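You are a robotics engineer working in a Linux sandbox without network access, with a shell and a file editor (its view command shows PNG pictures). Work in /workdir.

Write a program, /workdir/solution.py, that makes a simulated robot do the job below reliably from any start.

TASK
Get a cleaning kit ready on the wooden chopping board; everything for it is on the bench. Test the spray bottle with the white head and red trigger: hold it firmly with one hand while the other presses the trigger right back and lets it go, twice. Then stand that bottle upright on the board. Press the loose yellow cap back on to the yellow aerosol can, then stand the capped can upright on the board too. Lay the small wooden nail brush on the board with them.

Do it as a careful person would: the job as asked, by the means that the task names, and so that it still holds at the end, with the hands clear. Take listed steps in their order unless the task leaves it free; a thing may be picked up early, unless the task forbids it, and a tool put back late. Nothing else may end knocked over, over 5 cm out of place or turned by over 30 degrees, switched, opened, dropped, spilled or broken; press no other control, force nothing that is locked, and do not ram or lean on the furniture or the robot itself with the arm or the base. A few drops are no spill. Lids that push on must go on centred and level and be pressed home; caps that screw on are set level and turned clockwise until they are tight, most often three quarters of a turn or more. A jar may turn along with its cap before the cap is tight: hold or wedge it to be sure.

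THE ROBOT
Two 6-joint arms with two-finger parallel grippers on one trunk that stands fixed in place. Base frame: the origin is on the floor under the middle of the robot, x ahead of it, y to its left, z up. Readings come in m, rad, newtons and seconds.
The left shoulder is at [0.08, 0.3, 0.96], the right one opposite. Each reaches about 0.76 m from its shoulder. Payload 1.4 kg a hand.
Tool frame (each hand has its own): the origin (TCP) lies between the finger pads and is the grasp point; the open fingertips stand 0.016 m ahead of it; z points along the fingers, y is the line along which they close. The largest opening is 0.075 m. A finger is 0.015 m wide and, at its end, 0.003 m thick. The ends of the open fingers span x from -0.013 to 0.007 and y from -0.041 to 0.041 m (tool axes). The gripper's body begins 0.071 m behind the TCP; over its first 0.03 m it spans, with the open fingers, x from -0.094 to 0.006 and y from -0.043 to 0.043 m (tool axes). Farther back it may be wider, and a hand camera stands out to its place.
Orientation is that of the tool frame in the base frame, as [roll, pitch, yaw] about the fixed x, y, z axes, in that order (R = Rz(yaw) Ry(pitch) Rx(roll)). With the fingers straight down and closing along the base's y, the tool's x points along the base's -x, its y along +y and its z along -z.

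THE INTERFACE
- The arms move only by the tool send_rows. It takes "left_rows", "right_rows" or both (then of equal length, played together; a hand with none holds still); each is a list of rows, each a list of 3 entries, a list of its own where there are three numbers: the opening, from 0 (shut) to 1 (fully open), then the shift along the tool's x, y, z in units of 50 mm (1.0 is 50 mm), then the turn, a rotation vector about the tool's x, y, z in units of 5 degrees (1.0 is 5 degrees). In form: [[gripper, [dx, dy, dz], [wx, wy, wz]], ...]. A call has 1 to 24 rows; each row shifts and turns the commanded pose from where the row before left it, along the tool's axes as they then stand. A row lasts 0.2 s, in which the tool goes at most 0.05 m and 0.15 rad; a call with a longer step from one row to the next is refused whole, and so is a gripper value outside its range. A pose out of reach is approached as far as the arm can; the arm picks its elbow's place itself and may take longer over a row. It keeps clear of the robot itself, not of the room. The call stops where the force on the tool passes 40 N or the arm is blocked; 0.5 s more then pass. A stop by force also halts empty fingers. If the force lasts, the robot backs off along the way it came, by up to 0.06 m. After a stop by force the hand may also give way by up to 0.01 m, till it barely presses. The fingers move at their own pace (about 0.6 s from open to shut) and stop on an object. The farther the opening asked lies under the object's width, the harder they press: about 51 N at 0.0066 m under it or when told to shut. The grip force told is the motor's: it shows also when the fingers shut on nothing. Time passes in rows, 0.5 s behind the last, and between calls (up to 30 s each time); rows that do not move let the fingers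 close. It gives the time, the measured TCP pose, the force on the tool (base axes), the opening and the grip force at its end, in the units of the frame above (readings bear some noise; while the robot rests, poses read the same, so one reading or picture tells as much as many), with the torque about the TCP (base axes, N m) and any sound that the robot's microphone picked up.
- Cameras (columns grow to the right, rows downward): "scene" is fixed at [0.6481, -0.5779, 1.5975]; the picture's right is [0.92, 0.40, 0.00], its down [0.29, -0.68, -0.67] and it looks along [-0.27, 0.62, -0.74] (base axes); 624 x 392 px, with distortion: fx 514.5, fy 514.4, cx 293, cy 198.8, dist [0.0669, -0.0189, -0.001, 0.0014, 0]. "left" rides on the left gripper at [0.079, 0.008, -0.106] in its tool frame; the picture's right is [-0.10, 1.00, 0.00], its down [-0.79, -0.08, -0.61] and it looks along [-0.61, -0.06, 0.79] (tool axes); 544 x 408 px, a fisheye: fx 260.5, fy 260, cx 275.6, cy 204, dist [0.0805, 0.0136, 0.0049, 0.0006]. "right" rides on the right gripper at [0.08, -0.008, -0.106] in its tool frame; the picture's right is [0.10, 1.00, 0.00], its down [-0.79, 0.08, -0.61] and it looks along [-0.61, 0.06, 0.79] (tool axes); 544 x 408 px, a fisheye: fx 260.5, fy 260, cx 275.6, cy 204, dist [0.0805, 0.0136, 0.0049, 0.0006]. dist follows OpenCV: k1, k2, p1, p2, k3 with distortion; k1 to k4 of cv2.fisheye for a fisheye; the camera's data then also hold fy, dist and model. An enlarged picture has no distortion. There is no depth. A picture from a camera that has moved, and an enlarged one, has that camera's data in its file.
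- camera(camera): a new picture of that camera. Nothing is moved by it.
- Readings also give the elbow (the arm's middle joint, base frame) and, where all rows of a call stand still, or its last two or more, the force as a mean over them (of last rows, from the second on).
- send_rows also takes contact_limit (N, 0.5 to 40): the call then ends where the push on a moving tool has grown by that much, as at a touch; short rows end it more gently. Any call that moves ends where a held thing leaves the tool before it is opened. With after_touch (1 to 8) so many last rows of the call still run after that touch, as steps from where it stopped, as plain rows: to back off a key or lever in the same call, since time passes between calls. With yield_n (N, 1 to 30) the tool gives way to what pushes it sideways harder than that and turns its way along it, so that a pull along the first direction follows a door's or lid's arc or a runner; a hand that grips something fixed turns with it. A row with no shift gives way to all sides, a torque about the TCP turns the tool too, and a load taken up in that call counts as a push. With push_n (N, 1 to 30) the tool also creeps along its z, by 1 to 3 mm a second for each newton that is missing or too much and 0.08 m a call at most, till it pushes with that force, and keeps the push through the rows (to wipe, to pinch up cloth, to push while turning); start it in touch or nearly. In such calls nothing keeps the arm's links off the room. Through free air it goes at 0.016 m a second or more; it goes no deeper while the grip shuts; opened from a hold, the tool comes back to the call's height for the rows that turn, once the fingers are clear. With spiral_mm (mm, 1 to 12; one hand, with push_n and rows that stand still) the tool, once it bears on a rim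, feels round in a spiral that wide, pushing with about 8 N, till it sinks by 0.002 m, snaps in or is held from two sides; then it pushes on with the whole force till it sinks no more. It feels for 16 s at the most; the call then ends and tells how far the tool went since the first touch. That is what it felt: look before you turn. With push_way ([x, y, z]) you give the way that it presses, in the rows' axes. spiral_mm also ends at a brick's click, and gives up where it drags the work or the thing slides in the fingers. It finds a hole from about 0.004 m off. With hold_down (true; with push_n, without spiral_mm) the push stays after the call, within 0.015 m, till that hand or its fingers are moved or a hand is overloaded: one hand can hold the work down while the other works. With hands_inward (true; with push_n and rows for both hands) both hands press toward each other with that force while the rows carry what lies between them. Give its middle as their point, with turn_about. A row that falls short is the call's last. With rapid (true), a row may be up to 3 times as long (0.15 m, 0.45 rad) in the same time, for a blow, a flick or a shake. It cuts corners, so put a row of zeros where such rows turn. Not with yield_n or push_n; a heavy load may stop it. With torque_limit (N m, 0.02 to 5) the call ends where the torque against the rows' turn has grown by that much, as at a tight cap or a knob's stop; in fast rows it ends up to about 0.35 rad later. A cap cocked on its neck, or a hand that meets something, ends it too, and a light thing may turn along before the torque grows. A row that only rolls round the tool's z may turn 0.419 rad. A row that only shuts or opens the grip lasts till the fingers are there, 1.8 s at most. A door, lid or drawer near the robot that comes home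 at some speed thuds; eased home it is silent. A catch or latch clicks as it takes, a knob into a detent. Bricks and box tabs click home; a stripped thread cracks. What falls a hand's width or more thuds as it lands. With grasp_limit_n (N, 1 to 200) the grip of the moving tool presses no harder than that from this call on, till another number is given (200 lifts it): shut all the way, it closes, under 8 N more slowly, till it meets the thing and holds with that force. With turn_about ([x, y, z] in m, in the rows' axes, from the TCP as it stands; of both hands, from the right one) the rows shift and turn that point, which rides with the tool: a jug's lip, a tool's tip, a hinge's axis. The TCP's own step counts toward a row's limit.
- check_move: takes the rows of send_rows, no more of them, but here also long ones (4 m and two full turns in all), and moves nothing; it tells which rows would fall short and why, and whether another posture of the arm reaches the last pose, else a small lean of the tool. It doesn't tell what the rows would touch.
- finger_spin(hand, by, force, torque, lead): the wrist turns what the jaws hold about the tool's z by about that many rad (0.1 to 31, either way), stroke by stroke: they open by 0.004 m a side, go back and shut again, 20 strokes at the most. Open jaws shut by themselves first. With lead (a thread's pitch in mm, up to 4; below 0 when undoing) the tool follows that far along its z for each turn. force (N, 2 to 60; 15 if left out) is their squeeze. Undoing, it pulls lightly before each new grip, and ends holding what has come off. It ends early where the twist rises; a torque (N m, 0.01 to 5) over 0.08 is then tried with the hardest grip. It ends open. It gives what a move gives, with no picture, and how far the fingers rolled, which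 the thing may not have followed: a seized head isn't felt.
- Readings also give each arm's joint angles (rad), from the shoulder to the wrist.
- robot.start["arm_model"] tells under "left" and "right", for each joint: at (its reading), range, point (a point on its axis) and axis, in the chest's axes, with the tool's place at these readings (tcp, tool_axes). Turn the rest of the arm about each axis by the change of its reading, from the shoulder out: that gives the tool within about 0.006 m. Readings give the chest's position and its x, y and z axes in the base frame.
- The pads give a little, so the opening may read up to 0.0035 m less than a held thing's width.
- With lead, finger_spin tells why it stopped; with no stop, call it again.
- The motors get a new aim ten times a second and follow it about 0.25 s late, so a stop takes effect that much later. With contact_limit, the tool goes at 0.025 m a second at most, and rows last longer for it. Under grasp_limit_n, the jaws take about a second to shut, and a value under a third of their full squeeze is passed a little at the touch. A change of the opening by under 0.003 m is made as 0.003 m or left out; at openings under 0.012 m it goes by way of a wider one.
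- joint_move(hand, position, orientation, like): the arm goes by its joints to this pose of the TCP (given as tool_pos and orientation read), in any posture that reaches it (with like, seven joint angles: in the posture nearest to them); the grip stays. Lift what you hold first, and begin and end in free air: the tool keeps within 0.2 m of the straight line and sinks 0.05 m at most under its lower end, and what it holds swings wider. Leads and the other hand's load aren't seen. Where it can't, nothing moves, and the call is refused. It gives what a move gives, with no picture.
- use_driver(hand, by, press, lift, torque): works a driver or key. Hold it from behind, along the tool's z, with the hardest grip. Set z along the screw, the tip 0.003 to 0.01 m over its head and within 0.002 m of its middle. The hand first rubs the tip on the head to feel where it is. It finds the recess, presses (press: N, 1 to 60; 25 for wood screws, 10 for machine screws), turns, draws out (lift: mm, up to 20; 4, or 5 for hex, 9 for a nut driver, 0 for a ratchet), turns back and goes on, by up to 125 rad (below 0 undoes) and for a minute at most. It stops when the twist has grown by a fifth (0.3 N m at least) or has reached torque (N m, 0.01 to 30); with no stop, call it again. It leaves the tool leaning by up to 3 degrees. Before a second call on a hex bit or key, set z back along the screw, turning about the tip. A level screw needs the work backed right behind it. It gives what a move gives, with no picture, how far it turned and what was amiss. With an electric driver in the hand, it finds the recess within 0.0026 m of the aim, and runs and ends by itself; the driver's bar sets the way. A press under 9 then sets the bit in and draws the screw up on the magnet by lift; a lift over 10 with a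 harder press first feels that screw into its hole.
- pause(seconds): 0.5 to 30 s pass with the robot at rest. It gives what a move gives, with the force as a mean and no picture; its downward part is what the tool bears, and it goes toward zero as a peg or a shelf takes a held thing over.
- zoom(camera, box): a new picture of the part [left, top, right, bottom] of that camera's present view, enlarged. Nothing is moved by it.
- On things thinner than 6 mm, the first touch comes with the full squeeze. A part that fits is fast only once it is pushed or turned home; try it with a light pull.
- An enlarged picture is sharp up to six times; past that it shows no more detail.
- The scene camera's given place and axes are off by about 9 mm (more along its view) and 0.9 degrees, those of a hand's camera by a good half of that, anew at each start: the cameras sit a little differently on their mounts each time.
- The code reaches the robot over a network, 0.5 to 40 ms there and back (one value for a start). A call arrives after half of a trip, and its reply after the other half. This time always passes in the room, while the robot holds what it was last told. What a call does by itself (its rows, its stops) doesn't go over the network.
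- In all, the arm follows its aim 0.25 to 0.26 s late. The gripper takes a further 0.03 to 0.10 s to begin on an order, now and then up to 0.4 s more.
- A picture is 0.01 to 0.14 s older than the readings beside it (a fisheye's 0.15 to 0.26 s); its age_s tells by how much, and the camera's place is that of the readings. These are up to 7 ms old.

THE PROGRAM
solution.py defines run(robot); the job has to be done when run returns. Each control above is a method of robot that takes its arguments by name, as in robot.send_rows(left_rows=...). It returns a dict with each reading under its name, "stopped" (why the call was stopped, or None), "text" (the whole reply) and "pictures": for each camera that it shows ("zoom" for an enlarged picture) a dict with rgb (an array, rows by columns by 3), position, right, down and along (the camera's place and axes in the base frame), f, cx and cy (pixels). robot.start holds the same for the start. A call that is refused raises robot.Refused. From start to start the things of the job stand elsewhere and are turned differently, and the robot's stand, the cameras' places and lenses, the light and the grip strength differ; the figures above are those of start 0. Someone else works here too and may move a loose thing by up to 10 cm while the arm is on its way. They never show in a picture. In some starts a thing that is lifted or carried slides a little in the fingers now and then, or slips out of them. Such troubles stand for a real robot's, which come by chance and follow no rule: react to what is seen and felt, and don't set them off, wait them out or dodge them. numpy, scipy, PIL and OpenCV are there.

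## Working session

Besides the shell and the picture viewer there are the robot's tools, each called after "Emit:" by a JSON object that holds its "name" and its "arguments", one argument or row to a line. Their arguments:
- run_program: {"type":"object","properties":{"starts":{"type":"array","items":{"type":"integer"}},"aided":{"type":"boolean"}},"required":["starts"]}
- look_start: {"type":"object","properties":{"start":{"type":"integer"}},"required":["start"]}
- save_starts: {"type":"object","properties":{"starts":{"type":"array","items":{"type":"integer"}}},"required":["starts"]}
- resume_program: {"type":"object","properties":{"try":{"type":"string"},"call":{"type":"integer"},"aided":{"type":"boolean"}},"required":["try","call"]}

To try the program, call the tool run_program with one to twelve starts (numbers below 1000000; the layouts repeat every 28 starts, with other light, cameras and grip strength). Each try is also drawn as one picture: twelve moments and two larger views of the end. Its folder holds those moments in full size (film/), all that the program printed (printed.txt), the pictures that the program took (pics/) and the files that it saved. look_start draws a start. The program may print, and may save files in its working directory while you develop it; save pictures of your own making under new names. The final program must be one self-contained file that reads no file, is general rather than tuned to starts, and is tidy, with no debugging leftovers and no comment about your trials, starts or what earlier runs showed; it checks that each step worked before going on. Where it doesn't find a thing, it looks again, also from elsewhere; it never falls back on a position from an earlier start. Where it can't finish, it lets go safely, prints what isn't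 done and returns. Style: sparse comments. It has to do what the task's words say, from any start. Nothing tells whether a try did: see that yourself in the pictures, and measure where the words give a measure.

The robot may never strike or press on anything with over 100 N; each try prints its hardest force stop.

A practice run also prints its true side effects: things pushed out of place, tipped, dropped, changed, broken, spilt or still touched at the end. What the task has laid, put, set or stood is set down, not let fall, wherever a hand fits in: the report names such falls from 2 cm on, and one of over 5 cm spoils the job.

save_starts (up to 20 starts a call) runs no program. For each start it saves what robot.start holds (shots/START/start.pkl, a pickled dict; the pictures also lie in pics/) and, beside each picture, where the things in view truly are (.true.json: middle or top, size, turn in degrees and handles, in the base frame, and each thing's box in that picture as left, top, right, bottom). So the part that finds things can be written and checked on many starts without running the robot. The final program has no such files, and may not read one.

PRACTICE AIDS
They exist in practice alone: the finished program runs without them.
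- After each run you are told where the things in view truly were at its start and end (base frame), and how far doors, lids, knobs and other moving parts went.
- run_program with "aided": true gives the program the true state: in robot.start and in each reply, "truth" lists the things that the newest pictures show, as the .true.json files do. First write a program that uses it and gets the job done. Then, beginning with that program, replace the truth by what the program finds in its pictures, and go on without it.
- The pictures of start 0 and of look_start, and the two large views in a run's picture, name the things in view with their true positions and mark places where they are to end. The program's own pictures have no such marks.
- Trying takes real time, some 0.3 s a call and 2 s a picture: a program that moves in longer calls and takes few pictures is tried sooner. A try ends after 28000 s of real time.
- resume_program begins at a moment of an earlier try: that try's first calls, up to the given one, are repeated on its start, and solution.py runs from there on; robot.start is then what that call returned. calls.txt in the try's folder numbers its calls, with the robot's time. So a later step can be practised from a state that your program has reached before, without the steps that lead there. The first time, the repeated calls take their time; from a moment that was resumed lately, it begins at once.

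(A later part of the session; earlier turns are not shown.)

```bash
cd /workdir && cat src/b_things.py src/c_motion.py src/d_room.py
```

```text
# ---------------------------------------------------------------- things

BOARD_TOP = .022
CAP_SEAT = .204

# How strongly a colour shows: weights of log red, green and blue, and the least and the most that counts.
COLOURS = {"yellow": ([-1.5, 3, -1.5], .15, .7), "red": ([2, -3, 1], .2, 1), "tan": ([1, 0, -1], -.3, .3),
           "white": ([.4, 0, .6], 0, 20), "brown": ([2, -2.5, -.7], -20, 0), "wood": ([4, 0, -4], -9, 9),
           "planed": ([5, 0, -2.5], 0, 20), "any": ([0, 0, 0], 0, 0)}
BENCH_HUE = [.13, 0, -.19]
TELLING = ("yellow", "red", "tan", "brown")


def outside(a, b):
    return np.hypot(np.maximum(a, 0), np.maximum(b, 0)) + np.minimum(np.maximum(a, b), 0)


class Part:
    """A solid given by its level sections: height, least x, greatest x and half width, in mm."""

    def __init__(self, colour, roundness, *sections, ends=(1, 1), top="any"):
        self.colour, self.top, self.roundness = colour, top, roundness
        self.z, low, high, wide = np.array(sections, float).T / 1000
        self.sections = (low + high) / 2, (high - low) / 2, wide
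        angles = (np.arange(96) + .5) * np.pi / 48
        ring = np.array([(1 - roundness) * np.sign(v) + roundness * v for v in (np.cos(angles), np.sin(angles))])
        lengths = np.hypot(*(ring - np.roll(ring, 1, axis=1)) * [[self.sections[1].max()], [wide.max()]])
        spaced = np.linspace(0, lengths.sum(), int(np.clip(lengths.sum() / .004, 16, 120)), endpoint=False)
        u, v = (np.interp(spaced, np.cumsum(lengths), side, period=lengths.sum()) for side in ring)
        z = np.unique(np.hstack([np.linspace(a, b, int((b - a) / .004) + 2) for a, b in zip(self.z, self.z[1:])]))
        x, long, wide = self.section(z[:, None])
        self.rings = rings = np.stack(np.broadcast_arrays(x + long * u, wide * v, z[:, None]), axis=-1)

        along = np.roll(rings, -1, axis=1) - rings
        sides = unit(np.cross(along[1:] + along[:-1], np.diff(rings + along / 2, axis=0)))
        faces = np.concatenate([sides[:1], sides, sides[-1:]])
        faces[0], faces[-1] = -Z if ends[0] else faces[0], Z if ends[1] else faces[-1]
        self.edges = np.concatenate([rings + along / 2, (rings[1:] + rings[:-1]) / 2]).reshape(-1, 3)
        self.faces = np.concatenate([faces[:-1], sides, faces[1:], np.roll(sides, 1, axis=1)]).reshape(2, -1, 3)

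    def section(self, z):
        return [np.interp(z, self.z, values) for values in self.sections]

    def level_distance(self, x, y, z):
        middle, long, wide = self.section(z)
        corner = self.roundness * np.minimum(long, wide)
        return outside(np.abs(x - middle) - long + corner, np.abs(y) - wide + corner) - corner

    def distance(self, points):
        x, y, z = np.moveaxis(points, -1, 0)
        return outside(self.level_distance(x, y, z), np.maximum(self.z[0] - z, z - self.z[-1]))

    def outline(self, eye):
        """Points on the silhouette and on creases as an eye sees them, their normals and the colours inside."""
        away = (self.faces * (self.edges - eye)).sum(axis=2)
        silhouette = away[0] * away[1] < 0
        sharp = self.faces.prod(axis=0).sum(axis=1) < .3
        on_top = (self.faces[1, :, 2] == 1) & (away[1] < 0)
        far_rim = sharp & on_top & (self.roundness == 1)
        on = np.where(silhouette, ~far_rim, sharp & (away[0] < 0))
        normals = (self.faces[0].T * away[1] - self.faces[1].T * away[0]) * np.sign(away[1])
        return self.edges[on], unit(normals.T[on]), np.where(silhouette & ~on_top, self.colour, self.top)[on]


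class Thing:
    """Its origin is the middle of its foot; it looks the same after a turn by its period."""

    def __init__(self, name, parts, period, middle=0.0, weight=0.0, width=0.0, squeeze=200, leeway=.012, tumble=0.0):
        self.name, self.period, self.middle, self.flat = name, period, middle * Z, not middle
        self.weight, self.width, self.squeeze, self.leeway = weight, width, squeeze, leeway
        self.opening = min(width + .025, FULL_OPENING)
        self.pose, self.seen_at, self.doubt = None, None, np.inf
        self.tumble, self.blur = tumble, 0.0  # once dropped, it may lie on any side and is placed only roughly
        self.build(parts)

    def build(self, parts):
        self.parts = parts
        self.shell = np.vstack([part.rings[[*range(0, len(part.rings) - 1, 8), -1], ::4].reshape(-1, 3)
                                for part in parts])

    def distance(self, points, pose=None):
        local = (pose or self.pose).local(points)
        distance = np.linalg.norm(local - np.clip(local, self.shell.min(axis=0), self.shell.max(axis=0)), axis=-1)
        near = distance < .05
        distance[near] = np.min([part.distance(local[near]) for part in self.parts], axis=0)
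        return distance

    def outline(self, pose, eye):
        """The unhidden edges for an eye: points, outward normals, and the colours inside."""
        eye = pose.local(eye)
        points, normals, colours = map(np.concatenate, zip(*[part.outline(eye) for part in self.parts if part.colour]))
        gaps = self.distance(points + np.geomspace(.001, .1, 12)[:, None, None] * unit(eye - points), Pose())
        seen = gaps.min(axis=0) > np.minimum(gaps[0], 0) - .0015
        return pose(points[seen]), normals[seen] @ pose.R.T, colours[seen]


def turned(colour, *profile, **options):
    return Part(colour, 1, *[(z, -radius, radius, radius) for z, radius in profile], **options)


BOTTLE = [Part("any", .8, (0, -43, 43, 24), (5, -45, 45, 26.5), (88, -45, 45, 26.5), (104, -41, 42.5, 25), ends=(1, 0)),
          Part("tan", .8, (104, -41, 42.5, 25), (118, -31.5, 40, 23), (128, -22.5, 36.5, 21.5), (138, -14, 34.5, 20),
               (148, -7, 34.5, 18.5), (158, -1, 38, 17.5), (173, 7, 43, 16), (180, 12, 37.5, 14), ends=(0, 0)),
          Part("white", 1, (184, 10, 41, 16), (202, 10, 41, 16)),
          Part("white", .4, (216, -14, 57, 11.5), (222, -18, 59, 13), (236, -16, 56, 11.5), (240.5, -2, 52, 9.5)),
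          Part("red", .3, (219.5, -30, -19, 8), (235, -30, -19, 8)),
          Part("red", .3, (173, -27, -19.5, 6), (197, -19, -10, 7.5), (216, -15, -3, 7.5), ends=(1, 0))]
CAN = [turned("any", (0, 27), (4, 27.5), ends=(1, 0)), turned("white", (4, 27.5), (31.5, 27.5)),
       turned("any", (31.5, 27.5), (62, 27.5), ends=(0, 0)), turned("yellow", (62, 26.7), (199, 26.7), ends=(0, 1)),
       turned("any", (199, 28), (202.5, 28), (203, 24.5), (212, 21), (218, 13.5), ends=(0, 0)),
       turned("white", (223, 8), (233.5, 8))]
CAP = [turned("yellow", (1, 27.5), (39.5, 27.3))]
CAPPED_CAN = CAN[:4] + [turned("yellow", (204, 27.2), (243, 27))]
BRUSH = [Part(None, .3, (0, -43, 43, 14), (14, -43, 43, 14)),
         Part("brown", .35, (14, -46, 46, 17), (16, -47, 47, 17.5), (30, -47, 47, 17.5), (34, -44, 44, 14), top="brown")]
BOARD = [Part("wood", .12, (1, -129.5, 129.5, 89.5), (21, -129.5, 129.5, 89.5), top="planed")]


def make_things():
    return (Thing("can", CAN, 0, middle=.1, weight=3.7, width=.055, leeway=.03),
            Thing("spray bottle", BOTTLE, 360, middle=.07, weight=2, width=.051, squeeze=30),
            Thing("cap", CAP, 0, middle=.02, weight=.1, width=.055, squeeze=15, leeway=.009),
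            Thing("nail brush", BRUSH, 180, middle=.02, weight=.4, width=.035, tumble=.012),
            Thing("board", BOARD, 180))


# ---------------------------------------------------------------- moving

SURVEY = [(.30, .30, .98, 0, 78, 0), (.30, .44, 1.03, 40, 45, 0), (.34, .50, 1.10, 10, 15, 0),
          (.36, .42, 1.17, 20, 42, 0), (.33, .30, 1.16, 0, 54, 45), (.52, .32, 1.22, 35, 22, 0),
          (.45, .27, 1.19, 22, 45, -35), (.40, .18, 1.18, 20, 50, 0), (.36, .12, 1.19, 0, 25, 0),
          (.29, .13, 1.07, -5, 48, 0), (.29, .27, 1.13, 18, 54, 0)]


class Body:
    """Moves the arms in true coordinates and takes their pictures."""

    def __init__(self, robot):
        self.robot = robot
        self.arms = self.left, self.right = [Arm(name, robot.start) for name in ("left", "right")]
        self.landmarks = None
        self.heard = ""

    def send(self, aims, rest=0, feeling=False, **options):
        """Plays commanded poses, {arm: poses}; tells why it was stopped, if it was."""
        count, stretch = max(map(len, aims.values())) + rest, 2 if feeling else 24
        aims = {arm: (poses + (poses[-1:] or [arm.command]) * count)[:count] for arm, poses in aims.items()}
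        for first in range(0, count, stretch):
            ways = {arm: [arm.command] + poses[first:first + stretch] for arm, poses in aims.items()}
            rows = {f"{arm.name}_rows": [[arm.opening, (a.local(b.p) / .05).tolist(),
                                          (np.degrees(turn_vector(a.R.T @ b.R)) / 5).tolist()]
                                         for a, b in zip(way, way[1:])] for arm, way in ways.items()}
            reply = self.robot.send_rows(**rows, **options)
            self.heard += reply["text"]
            before = {arm: arm.reading for arm in self.arms}
            for arm in self.arms:
                arm.read(reply)
            for arm, way in ways.items():
                arm.command = way[-1]
                if reply["stopped"] and arm.load < 0:
                    arm.command, arm.load = before[arm], 0.0
                elif "left the tool" in reply["text"]:
                    arm.command = arm.reading
                elif reply["stopped"] or f"{arm.name} hand out of reach" in reply["text"]:
                    arm.command = arm.aim_for(arm.q + arm.lean(arm.q))
            for arm in self.arms:
                arm.check_hold()
            if reply["stopped"]:
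                return reply["stopped"]
            if feeling and any(arm.rise > .017 for arm in aims):
                return "the load has come to rest"
        return None

    def line(self, arm, start, goal):
        distance, angle = start.gap(goal)
        count = int(max(distance / .01, angle / .05)) + 2
        return np.array([arm.posture(start.toward(goal, part)) for part in np.linspace(0, 1, count)])

    def aims_along(self, arm, path, speed):
        """Commanded poses that take an arm through these postures, allowing for load and friction."""
        poses = [arm.forward(q) for q in path]
        steps = np.array([a.gap(b) for a, b in zip(poses, poses[1:])]) / [.2 * speed, min(.09, .9 * speed)]
        time = np.r_[0, np.cumsum(steps.max(axis=1) + 1e-6)]
        part = np.linspace(0, 1, int(time[-1]) + 3)
        eased = time[-1] * (part - .45 * np.sin(2 * np.pi * part) / (2 * np.pi))
        qs = np.array([np.interp(eased, time, joint) for joint in path.T]).T
        aims, lead = [], np.clip(arm.lead, -FRICTION, FRICTION)
        take_up = np.minimum(.5 * np.ptp(qs, axis=0) / FRICTION, 4)
        for before, q in zip(qs, qs[1:]):
            lead = np.clip(lead + take_up * (q - before), -FRICTION, FRICTION)
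            aims += steps_to(aims[-1] if aims else arm.command, arm.aim_for(q + lead + arm.lean(q)))
        return aims

    def follow(self, paths, speed=.15, rest=0):
        """A heavy load is felt for all the way, lest it slide down and be dragged over."""
        aims = {arm: self.aims_along(arm, path, speed) for arm, path in paths.items()}
        stopped = self.send(aims, rest, feeling=any(arm.laden for arm in paths))
        if not stopped:
            for arm, path in paths.items():
                arm.reckon(path[-1])
        return stopped

    def straight(self, arm, *goals, speed=.06, rest=0):
        path = np.vstack([self.line(arm, a, b) for a, b in zip((arm.pose, *goals), goals)])
        return self.follow({arm: path}, speed, rest)

    def settle(self, arm, goal, within, tries=3):
        wanted = arm.posture(goal)
        for _ in range(tries):
            distance, angle = arm.pose.gap(goal)
            if distance < within and angle < 10 * within:
                break
            error = wanted - arm.q
            take_up = np.sign(error) * np.maximum(.6 * FRICTION - np.sign(error) * arm.lead, 0) * (np.abs(error) > .002)
            self.send({arm: steps_to(arm.command, arm.aim_for(arm.aimed + error + take_up))})

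    def bear(self, arm, load, q=None, rows=3, rest=0):
        """Changes the upward force at the tool without moving it; below zero it presses down."""
        q = arm.q if q is None else q
        start, arm.load = arm.aimed, load
        return self.send({arm: [arm.aim_for(aim) for aim in np.linspace(start, q + arm.lean(q), rows + 1)[1:]]}, rest)

    def grip(self, arm, width, force=200):
        arm.opening = float(np.clip(width / FULL_OPENING, 0, 1))
        self.send({arm: []}, rest=4, grasp_limit_n=force)

    def look(self, arm):
        view = View(self.robot.camera(camera=arm.name)["pictures"][arm.name], arm)
        if self.landmarks:
            self.landmarks.locate(view)
            arm.play = view.play
        else:
            arm.note_mount(view.given)
        view.solids = [group for each in self.arms for group in each.solids(each.q, each.width)]
        return view

    def enlarge(self, view, points, border=12):
        pixels = view.project(points)
        low, high = np.clip([pixels.min(axis=0) - border, pixels.max(axis=0) + border], 0, view.size)
        if (high - low).min() < border or (high - low).max() > 250:
            return view
        reply = self.robot.zoom(camera=view.arm.name, box=[int(v) for v in (*low, *high)])
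        close = View(reply["pictures"]["zoom"], view.arm)
        close.pose, close.solids = view.pose, view.solids
        return close

    def survey(self):
        views = []
        for x, y, z, inward, dip, roll in SURVEY:
            self.follow({arm: self.line(arm, arm.pose, Pose([x, arm.side * y, z],
                                                            pointing(-arm.side * inward, dip, -arm.side * roll)))
                         for arm in self.arms}, rest=1)
            views += [self.look(arm) for arm in self.arms]
        self.landmarks = Landmarks(views, self.arms)
        return views


def steps_to(start, goal):
    distance, angle = start.gap(goal)
    count = int(max(distance / .048, angle / .145)) + 1
    return [start.toward(goal, (i + 1) / count) for i in range(count)]


# ---------------------------------------------------------------- finding ways

def between(a, b, step=.025):
    return np.linspace(a, b, int(np.abs((b - a) * [1, 1, 1, .6, .5, .3]).max() / step) + 2)


class Room:
    """What the arms have to keep clear of."""

    MARGIN = .018

    def __init__(self, arms, things):
        self.arms, self.things, self.bench = arms, things, None
        self.random = np.random.default_rng(0)

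    def holder(self, thing):
        return next((arm for arm in self.arms if arm.held is thing), None)

    def resting(self, points):
        """The points of the bench or the board below these."""
        board, height = self.things[-1], np.full(points.shape[:-1], self.bench)
        if board.pose:
            x, y, _ = np.moveaxis(board.pose.local(points), -1, 0)
            height += BOARD_TOP * (board.parts[0].level_distance(x, y, 0) < 0)
        return np.concatenate([points[..., :2], height[..., None]], axis=-1)

    def clearances(self, arm, path, width=None, ignore=()):
        """The gap to each obstacle (rows) at each posture (columns)."""
        centres, radii = arm.balls(np.atleast_2d(path), width)
        gaps = [centres[..., 2] - self.bench]
        gaps += [thing.distance(centres) for thing in self.things if thing.pose and thing not in (arm.held, *ignore)]
        for other in self.arms:
            if other not in (arm, *ignore):
                others, sizes = other.balls(other.q)
                apart = cdist(centres.reshape(-1, 3), others[sizes > 0]) - sizes[sizes > 0]
                gaps.append(apart.min(axis=1).reshape(centres.shape[:2]) - .02)
        own = np.hypot(*(centres[:, 11:, :2] - arm.base.p[:2]).T).T - radii[11:] - .08
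        return np.vstack([(np.array(gaps) - radii).min(axis=2), own.min(axis=1)])

    def route(self, arm, goal):
        """A free way for the tool to a pose, as postures; a load is kept upright and low."""
        start = arm.pose
        ends = np.array([arm.posture(start), arm.posture(goal)])
        at_ends = self.clearances(arm, ends)
        if arm.slack(ends[1]) < 0 or at_ends[:, 1].min() < -.012:
            return None

        def free(path):
            away = cdist([start.p, goal.p], chain(arm.base, path)[0][-1])
            wanted = np.minimum(self.MARGIN, (at_ends[:, :, None] - .002 + .15 * away).min(axis=1))
            return (self.clearances(arm, path) > wanted).all(axis=0)

        def apart(a, b):
            return cdist(chain(arm.base, a)[0][-1], chain(arm.base, b)[0][-1]) + .06 * cdist(a, b)

        def search(nodes, stride, linked=False):
            z = chain(arm.base, nodes)[0][-1][:, 2]
            height, length = np.maximum(z - z[[0, -1]].min(), 0) * (12 if arm.held else 0), apart(nodes, nodes) + .005
            cost = length * (1 + length / stride) * (1 + height + height[:, None])
            proven = np.abs(np.subtract(*np.indices(cost.shape))) == linked
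            for _ in range(150):
                after = dijkstra(cost, indices=len(nodes) - 1, return_predecessors=True)[1]
                if after[0] < 0:
                    break
                way = [0]
                while after[way[-1]] >= 0:
                    way.append(after[way[-1]])
                for a, b in [edge for edge in zip(way, way[1:]) if not proven[edge]]:
                    path = between(nodes[a], nodes[b])
                    blocked = path[~free(path)]
                    proven[a, b] = proven[b, a] = not len(blocked)
                    if len(blocked):
                        away = apart(nodes, blocked[[len(blocked) // 2]])
                        cost[(away + away.T < length - .004) & ~proven] = cost[a, b] = cost[b, a] = 0
                if proven[way[:-1], way[1:]].all():
                    return nodes[way]
            return None

        for count in (0, 300, 600, 1000):
            nodes = np.array([ends[0], *(arm.posture(self.waypoint(arm, start, goal)) for _ in range(count)), ends[1]])
            usable = (arm.slack(nodes) > .02) & free(nodes)
            usable[[0, -1]] = True
            way = search(nodes[usable], .05)
            if way is not None:
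                way = search(way, np.inf, linked=True)
                return np.vstack([between(a, b) for a, b in zip(way, way[1:])])
        return None

    def waypoint(self, arm, start, goal):
        normal = self.random.normal
        part, height, spread = np.clip(self.random.uniform(-.15, 1.15, 3), 0, 1)
        pose = start.toward(goal, part)
        pose.p[2] = start.toward(goal, height).p[2]
        shift, tipped = normal([-.03, 0, .05], [.09, .07, .1]), pose.R[:, 1] * normal(0, .3)
        if arm.held:
            shift[2], tipped = shift[2] * self.random.random() ** 2, 0
        return pose.moved(spread * shift, spread * (tipped + Z * normal(0, .3)))
```

```bash
cd /workdir && cat src/e_eyes.py; cat dev/diag.py; cat dev/sol_diag.py; cat solution.py
```

```text
# ---------------------------------------------------------------- seeing

CELL = .005
SUPPORTED = .36
WELL_SEEN = .004

# How far a thing may lie from where it is expected: shifts in m, turns in rad.
STANDING = [.005, .005, .0015, .003, .003, .08]
GRIPPED = [.005, .005, .005, .01, .01, .03]
SLIPPING = [.005, .005, .007, .05, .05, .06]
ROUGHLY = [.02, .02, .0005, .003, .003, .4]

# How far from an outline its edges are sought, round by round.
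WIDE = (.02, .012, .008, .006)
NARROW = (.006, .006)


def level_grid(low, high, z):
    x, y = (np.arange(a, b + CELL / 2, CELL) for a, b in zip(low[:2], high[:2]))
    return np.stack(np.meshgrid(x, y, z, indexing="ij"), axis=-1)[:, :, 0]


def with_tint(colour, shades):
    weights, least, most = COLOURS[colour]
    return np.concatenate([shades, np.clip(shades @ np.float32(weights), least, most)[..., None]], axis=-1)


class Sight:
    """A view as it shows one thing: whatever else may stand before that thing is blanked out."""

    def __init__(self, view, things=(), thing=None, within=np.inf):
        self.view = view
        self.shades = np.log(cv2.GaussianBlur(np.float32(view.rgb), (0, 0), .8) + 40) - view.arm.cast
        mask = np.zeros(view.rgb.shape[:2], np.uint8)
        if thing and thing.parts[-1].colour in ("wood", "brown"):
            mask = cv2.erode(np.uint8(self.shades[..., 0] - self.shades[..., 2] < .1), np.ones((3, 3)))
        others = [(other.pose(other.shell), np.zeros(1)) for other in things
                  if other is not thing and other.pose and not other.flat]
        around = unit(np.array(list(product((-1, 0, 1), repeat=3))))
        for centres, radii in view.solids + others:
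            points = (centres[:, None] + radii[:, None, None] * around).reshape(-1, 3)
            points = points[view.pose.local(points)[:, 2] > .025]
            if len(points) and np.linalg.norm(points - view.pose.p, axis=1).min() < within:
                cv2.fillConvexPoly(mask, cv2.convexHull(np.int32(view.project(points))), 1)
        self.shades[cv2.dilate(mask, np.ones((5, 5))) > 0] = np.nan

    def sample(self, pixels):
        if not pixels.size:
            return np.zeros((*pixels.shape[:2], 3))
        return cv2.remap(self.shades, np.float32(pixels), None, cv2.INTER_LINEAR, borderValue=[np.nan] * 3)

    def layer(self, grid, colour="any"):
        return with_tint(colour, self.sample(self.view.project(grid)))

    def crossings(self, thing, pose, offsets):
        """Lines across a thing's outline: their middles and directions, and the evidence for an edge along them."""
        points, normals, colours = thing.outline(pose, self.view.pose.p)
        pixels = self.view.project(points[:, None] + offsets[:, None] * normals[:, None])
        step = np.gradient(pixels, axis=1)
        inner, outer = (self.sample(pixels + side * (.7 * step + unit(step))) for side in (-1, 1))
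        evidence = np.zeros(pixels.shape[:2])
        for colour in set(colours):
            change = with_tint(colour, inner[colours == colour]) - with_tint(colour, outer[colours == colour])
            contrast = np.linalg.norm(change[..., :3] @ (np.eye(3) - .2), axis=-1)
            evidence[colours == colour] = np.log1p(contrast / .025) + np.arcsinh(change[..., 3] / .15)
        seen = np.isfinite(evidence[:, len(offsets) // 2]) & (np.isfinite(evidence).mean(axis=1) > .6)
        evidence = evidence[seen]
        return points[seen], normals[seen], np.nan_to_num(evidence - np.nanmean(evidence, axis=1, keepdims=True))


class Fit:
    """A thing's outline drawn on to the edges in pictures, each of which may be a little shifted or blurred."""

    def __init__(self, thing, expected, sights, spread, pivot=None, reaches=WIDE):
        self.pose, moved = expected, np.zeros(6)
        pivot = expected(thing.middle) if pivot is None else pivot
        for reach in reaches:
            offsets = np.linspace(-reach, reach, 41)
            by_pose, by_sight, spreads, evidence = [], [], [spread], []
            for sight in sights:
                points, normals, along = sight.crossings(thing, self.pose, offsets)
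                by_pose.append(np.c_[normals, np.cross(points - pivot, normals)])
                by_sight.append(np.c_[normals, np.ones(len(points))])
                spreads.append(.0003 + np.linalg.norm(pivot - sight.view.pose.p) * np.r_[[sight.view.doubt] * 3, .001])
                evidence.append(along)
            J, evidence = np.c_[np.vstack(by_pose), block_diag(*by_sight)], np.vstack(evidence)
            prior, odds, change = np.concatenate(spreads) ** -2., np.exp(1.5 * evidence), np.zeros(J.shape[1])
            for blur in np.geomspace(.3, .12, 8) * reach:
                apart = offsets - (J @ change)[:, None]
                pull = odds * np.exp(-.5 * (apart / blur) ** 2) * reach / blur / 50
                weight = .15 / blur ** 2 * J.T / (pull.sum(axis=1) + 1 + .3 * odds.mean(axis=1))
                covariance = np.linalg.inv(.7 * weight * pull.sum(axis=1) @ J + np.diag(prior))
                change += covariance @ (weight @ (pull * apart).sum(axis=1)
                                        - prior * (change + np.pad(moved, (0, len(change) - 6))))
            moved += change[:6]
            self.pose = Pose(pivot + moved[:3], turn(moved[3:])) @ Pose(-pivot) @ expected
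        self.lines, self.shifts = len(evidence), change[6:].reshape(-1, 4)[:, :3]
        found = np.tanh((evidence * (np.abs(apart) < .0012)).sum(axis=1) / 3)
        overall, normals = found.sum() / (self.lines + 15), J[:, :3]
        weakest = eigvalsh(normals.T * found @ normals + 5 * overall * np.eye(3), normals.T @ normals + 5 * np.eye(3))[0]
        self.support = (overall + weakest) / 2 - min(.14, .05 * np.linalg.norm(moved[:3]) / spread[0])
        self.doubt = np.sqrt(eigvalsh(covariance[:3, :3])[-1])


def slopes(sights, grid, colour="any"):
    """How shades and tint change along a level grid's two axes, as far as the pictures agree on it."""
    layers = np.stack(np.gradient([sight.layer(grid, colour) for sight in sights], .5, axis=(1, 2)), axis=-1)
    return np.nansum(np.clip(layers, -.3, .3), axis=0) / (np.isfinite(layers).sum(axis=0) + .3)


def colour_scores(thing, sights, ground, yaws):
    """High where all pictures show a thing's colours inside its level sections, but not around them."""
    window = level_grid([-.085] * 2, [.085] * 2, 0)
    scores = np.zeros((len(yaws), *ground.shape[:2]))
    levels = [(part, z) for part in thing.parts if part.colour in TELLING
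              for z in np.arange(part.z[0] + .006, part.z[-1], .03)]
    for part, z in levels:
        layers = np.ma.masked_invalid([sight.layer(ground + z * Z, part.colour)[..., 3] for sight in sights])
        layers -= np.ma.median(layers, axis=(1, 2), keepdims=True)
        layer = np.clip(layers.mean(axis=0) - layers.std(axis=0), 0, .4).filled(0)
        for score, yaw in zip(scores, yaws):
            x, y, _ = np.moveaxis(upright([0, 0, 0], yaw).local(window), -1, 0)
            gap = part.level_distance(x, y, z)
            inner, outer = gap < 0, np.abs(gap - .02) < .015
            score += cv2.filter2D(layer, -1, inner / inner.sum() - 1.3 * outer / outer.sum())
    return scores


def rim_scores(thing, sights, ground, yaws):
    """High where edges run all round the top of a flat thing."""
    window = level_grid([-.165] * 2, [.165] * 2, 0)
    scores = np.zeros((len(yaws), *ground.shape[:2]))
    size = thing.shell.max(axis=0)
    slope = slopes(sights, ground + size * Z, thing.parts[0].top)[..., 3, :]
    for (score, yaw), axis, side in product(zip(scores, yaws), (0, 1), (1, -1)):
        pose = upright([0, 0, 0], yaw)
        local = side * pose.local(window)
        beside = np.abs(local[..., 1 - axis]) < size[1 - axis]
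        narrow, broad = (beside * np.exp(-((local - size)[..., axis] / width) ** 2) for width in (.005, .02))
        votes = np.tanh(-side * slope @ pose.R[:2, axis] / .12)
        score += np.tanh(cv2.filter2D(votes, -1, narrow / narrow.sum() - broad / broad.sum()) / .25)
    return scores


def front_edge(ground, slope):
    """The line beyond which the bench's lit top begins, as a pose with its x pointing on to it."""
    votes, choices = np.tanh(slope[..., 1, 0] / .2).ravel(), []
    for yaw in np.arange(-19, 19, .5):
        profile = np.bincount(np.int32(upright([0, 0, 0], yaw).local(ground)[..., 0].ravel() / CELL), votes)
        profile = gaussian_filter(profile, .8) - np.roll(gaussian_filter(profile, 2), -4)
        choices.append((profile.max(), yaw, (profile.argmax() + .5) * CELL))
    _, yaw, depth = max(choices)
    return upright([0, 0, 0], yaw) @ Pose(depth * X)


class Eyes:
    """Keeps the room's things where the hands' cameras show them."""

    def __init__(self, body, room):
        self.body, self.room = body, room
        self.ground = self.edge = self.clutter = None

    def survey(self):
        room, views = self.room, self.body.survey()
        x, _, z = self.body.landmarks.cloud.T
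        room.bench = z[(np.exp(-((z[:, None] - z) / .004) ** 2) @ (x < 1.1)).argmax()] + .0015
        self.ground = level_grid([.25, -.7], [.95, .7], room.bench)
        for arm in self.body.arms:
            shades = np.array([Sight(view).layer(self.ground[40:100]) for view in views if view.arm is arm])
            arm.cast += np.nanmedian(shades[..., :3] - shades[..., 1:2], axis=(0, 1, 2)) - BENCH_HUE
        self.edge = front_edge(self.ground, slopes([Sight(view) for view in views], self.ground))
        for thing in room.things:
            self.search(thing, views)
        slope = slopes([Sight(view, room.things) for view in views], self.ground)
        self.clutter = gaussian_filter(np.clip(np.abs(slope).max(axis=(2, 3)) / .04 - 1, 0, 1), 5)

    def bare_spots(self):
        """Places well within the bench's edge, and how much shows around each besides bare wood."""
        depth = self.edge.local(self.ground[::2, ::2])[..., 0]
        within = (depth > .05) & (depth < .25)
        return self.room.resting(self.ground[::2, ::2][within]), self.clutter[::2, ::2][within]

    def sights(self, thing, views):
        if not thing.pose:
            return [Sight(view, self.room.things, thing) for view in views]
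        higher = [other for other in self.room.things
                  if other.pose and other.pose(other.shell)[:, 2].max() > thing.pose.p[2] + .036]
        return [Sight(view, higher, thing, np.linalg.norm(thing.pose(thing.middle) - view.pose.p)) for view in views]

    def accept(self, thing, fit):
        arm = self.room.holder(thing)
        thing.pose, thing.seen_at, thing.doubt = fit.pose, fit.pose, fit.doubt
        if arm:
            arm.grasp = arm.pose.inverse() @ thing.pose
        else:
            thing.pose = upright(fit.pose(thing.middle) - thing.middle, fit.pose.yaw)

    def search(self, thing, views, radius=np.inf):
        """Looks for a thing on the bench and the board, all over or round its last place."""
        ground = self.ground if thing.flat else self.room.resting(self.ground)
        reach = np.min([np.linalg.norm(ground - arm.base.p, axis=-1) for arm in self.body.arms], axis=0)
        allowed = (self.edge.local(ground)[..., 0] > 0) & (reach < .75)
        if thing.pose:
            allowed &= np.linalg.norm((ground - thing.pose.p)[..., :2], axis=-1) < radius
        sights, yaws = self.sights(thing, views), np.arange(0, thing.period or 1, 4 if thing.flat else 15)
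        scores = (rim_scores if thing.flat else colour_scores)(thing, sights[-16:], ground, yaws) * allowed
        peaks = np.argwhere((scores == maximum_filter(scores, 7, mode="wrap")) & (scores > max(.6 * scores.max(), .1)))
        choices = []
        for i, j, k in peaks[np.argsort(-scores[tuple(peaks.T)])[:5]]:
            fit = Fit(thing, upright(ground[j, k], yaws[i]), sights, ROUGHLY)
            if fit.support > SUPPORTED - 10 * thing.blur and fit.lines > 50:
                choices.append((scores[i, j, k] * fit.support ** 2 * min(fit.lines, 120), fit))
        if choices:
            self.accept(thing, max(choices, key=lambda choice: choice[0])[1])
        return bool(choices)

    def track(self, thing, views):
        arm, sights = self.room.holder(thing), self.sights(thing, views)
        still, moved, pivot = (GRIPPED, SLIPPING, arm.pose.p) if arm else (STANDING, STANDING, None)
        fits = [Fit(thing, thing.pose, sights, still, pivot, NARROW)]
        drop = min((thing.pose.p - self.room.resting(thing.pose.p))[2] + .012, .6 * thing.middle[2])
        guesses = [thing.pose @ Pose(-slide * Z) for slide in np.arange(.018, drop, .018)] + [thing.seen_at] if arm else []
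        fits += [Fit(thing, pose, sights, moved, pivot) for pose in [thing.pose] + guesses]
        return max(fits, key=lambda fit: fit.support + .02 * (fit is fits[0]) - .12 * (fit.pose.gap(thing.pose)[0] > .02))

    def measure(self, things, views):
        """Where there are two things, the second is measured against the part of the first that is next to it."""
        points = np.vstack([thing.pose(thing.shell) for thing in things])
        close = [self.body.enlarge(view, points[things[-1].distance(points) < .08]) for view in views]
        for thing in things:
            fit, thing.doubt = self.track(thing, close), np.inf
            if thing.blur:
                thing.doubt = 0.0 if self.room.holder(thing) or self.search(thing, views, .14) else np.inf
            elif fit.support > SUPPORTED:
                self.accept(thing, fit)
                close = [view.pinned(shift) for view, shift in zip(close, fit.shifts)]
            elif not self.room.holder(thing) and self.search(thing, views, .14):
                thing.doubt += WELL_SEEN

    def observe(self, *things, arms=None):
        """Measures these things closely, and any other that seems to have left its place."""
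        views = [self.body.look(arm) for arm in arms or self.body.arms]
        if things:
            self.measure(things, views)
        for thing in self.room.things:
            if thing.pose and not (thing in things or thing.blur or self.room.holder(thing)):
                fit = self.track(thing, views)
                if fit.lines > 50 and fit.support < .27:
                    self.measure([thing], views)
        return views
# runs the real Job, logs fits against the truth, and stores a snapshot at each look
import sys,os,pickle,time,glob; sys.path[:0]=['/workdir/dev','/workdir/tmp']
import main,harness
from main import *
NAMES={'can':'wood polish can','spray bottle':'citrus spray bottle','cap':'can cap','nail brush':'nail brush','board':'wooden board'}
LISTS=('BOTTLE','CAN','CAP','CAPPED_CAN','BRUSH','BOARD')
class P(pickle.Pickler):
    def persistent_id(s,o):
        if isinstance(o,list):
            for n in LISTS:
                if o is getattr(main,n): return ('parts',n)
        if isinstance(o,Landmarks): return ('land',)
        if isinstance(o,harness.Rec): return ('robot',)
        if isinstance(o,np.ndarray):
            if o.ndim==3 and id(o) in RGB and RGB[id(o)][1]==o[::50,::50].sum(): return ('rgb',RGB[id(o)][0])
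            if o.ndim==2 and o.shape[1]==128 and S['step']: return ('none',)
            if o is S['J'].eyes.ground: return ('ground',o[0,0,2])
def load(d,name,robot=None):
    class U(pickle.Unpickler):
        def persistent_load(s,i):
            if i[0]=='parts': return getattr(main,i[1])
            if i[0]=='land':
                if d not in LAND: LAND[d]=pickle.load(open(d+'/land.pkl','rb'))
                return LAND[d]
            if i[0]=='ground': return level_grid([.25,-.7],[.95,.7],i[1])
            if i[0]=='rgb': return np.ascontiguousarray(cv2.imread(f'{d}/v{i[1]}.png')[...,::-1])
            return robot
    return U(open(f'{d}/{name}','rb')).load()
RGB={}; S={}; LAND={}
def err(t,T):
    T=T.get(NAMES[t.name])
    if not T or not t.pose: return ''
    h={'can':.1093,'spray bottle':.0995,'cap':.02,'nail brush':.017,'board':.011}[t.name]
    e=(t.pose(h*Z)-T['centre'])*1e3
    return f"e[{e[0]:.0f} {e[1]:.0f} {e[2]:.0f}]"+(f" y{wrap(t.pose.yaw-T['yaw'],t.period):.0f}" if t.period else '')+(f" tilt {t.pose.tilt:.0f}/{T.get('tilt',0)}" if t.pose.tilt>.5 or T.get('tilt') else '')
def snap(**k):
    r=S['r']; P(open(f's{r.n:04d}.pkl','wb')).dump(dict(J=S['J'],T=dict(r.truth),step=S['step'],**k))
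def patch(cls,name):
    def deco(f):
        old=getattr(cls,name); setattr(cls,name,lambda *a,**k:f(old,*a,**k))
    return deco
def install():
    def note(v,cam):
        RGB[id(v.rgb)]=(f"{S['r'].n:03d}_{cam}",v.rgb[::50,::50].sum()); S['views'].append(v); cv2.imwrite(f"v{RGB[id(v.rgb)][0]}.png",v.rgb[...,::-1]); return v
    @patch(Body,'look')
    def _(old,s,arm): return note(old(s,arm),arm.name)
    @patch(Body,'enlarge')
    def _(old,s,view,*a,**k):
        v=old(s,view,*a,**k); S['close'].append(v)
        if v is not view: note(v,'zoom'); S['views'].pop()
        return v
    @patch(Arm,'check_hold')
    def _(old,s):
        if s.held and s.load>1:
            with open('rise.txt','a') as f: print(S['r'].n,s.held.name[-6:],round(s.rise*1e3,1),round(s.width*1e3,1),round((s.forward(s.q+s.lean(s.q)).p-s.pose.p)[2]*1e3,1),file=f)
        return old(s)
    @patch(Eyes,'track')
    def _(old,s,t,views):
        f=old(s,t,views); S['fits'][t.name]=f; return f
    @patch(Eyes,'search')
    def _(old,s,t,views,*a,**k):
        b=t.pose; r=old(s,t,views,*a,**k); print('      search',t.name,a,r,(t.pose.p-b.p if b else t.pose.p).round(3) if r else '',err(t,S['r'].truth)); return r
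    @patch(Eyes,'survey')
    def _(old,s):
        S.update(views=[],close=[],fits={})
        try: old(s)
        finally: pickle.dump(s.body.landmarks,open('land.pkl','wb')); snap(views=S['views'],close=[],targets=[],before={})
        print('  bench',round(s.room.bench,4),'cloud',len(s.body.landmarks.cloud),'edge',s.edge.local(s.room.things[1].pose.p)[0].round(3) if s.room.things[1].pose else None)
    @patch(Eyes,'observe')
    def _(old,s,*ts,**k):
        S.update(views=[],close=[],fits={}); before={t.name:t.pose for t in s.room.things}; r=old(s,*ts,**k); R=S['r']
        f=sys._getframe(2); where=[]
        while f and f.f_code.co_name not in('persist','<lambda>','go_on'): where.append(f.f_code.co_name); f=f.f_back
        line=f"  {R.n} {'<'.join(w for w in where if w!='confirm')}:"
        for t in s.room.things:
            F=S['fits'].get(t.name)
            if t in ts: line+=f" | {t.name.upper()}{'*' if s.room.holder(t) else ''} s{F.support:.2f} n{F.lines} d{t.doubt*1e3:.1f} m{np.linalg.norm(t.pose(t.middle)-before[t.name](t.middle))*1e3:.0f} {err(t,R.truth)}"
        line+='  ('+' '.join(f"{t.name[-3:]} {F.support:.2f}/{F.lines}" for t in s.room.things for F in [S['fits'].get(t.name)] if F and t not in ts)+')'
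        print(line); snap(views=S['views'],close=S['close'],targets=[t.name for t in ts],before=before,fits=S['fits'],where=where); return r
def go_on(r,J,first=0):
    S.update(r=r,J=J); install(); steps=J.steps()
    for i,(name,step) in list(enumerate(steps))[first:]:
        print('==',name,r.n,r.t); S['step']=i
        try: J.persist(step)
        except (Unfinished,r.Refused) as e:
            print('GAVE UP',e); J.give_up(); return
    print('DONE',r.n,r.t)
@harness.wrap
def run(r): go_on(r,Job(r))
def resume(d,n):
    @harness.wrap
    def run(r):
        r.n=n; s=load('/workdir/runs/'+d,f's{n:04d}.pkl',r); __import__('show').fresh(s['J']); pickle.dump(s['J'].body.landmarks,open('land.pkl','wb')); go_on(r,s['J'],s['step'])
    return run
import sys; sys.path.insert(0,'/workdir/dev')
from diag import run
import sys; sys.path.insert(0,'/workdir/dev')
import diag,main
from main import *
steps=main.Job.steps
def block(J):
    spot=J.room.resting(J.bottle.pose([-.105,0,0])); arm=J.take(J.cap,spot); J.set_down(arm,facing(arm,arm.grasp.inverse(),spot))
main.Job.steps=lambda s:[steps(s)[0],('block',lambda:block(s))]+steps(s)[1:]
run=diag.resume('031_start135',92)
```

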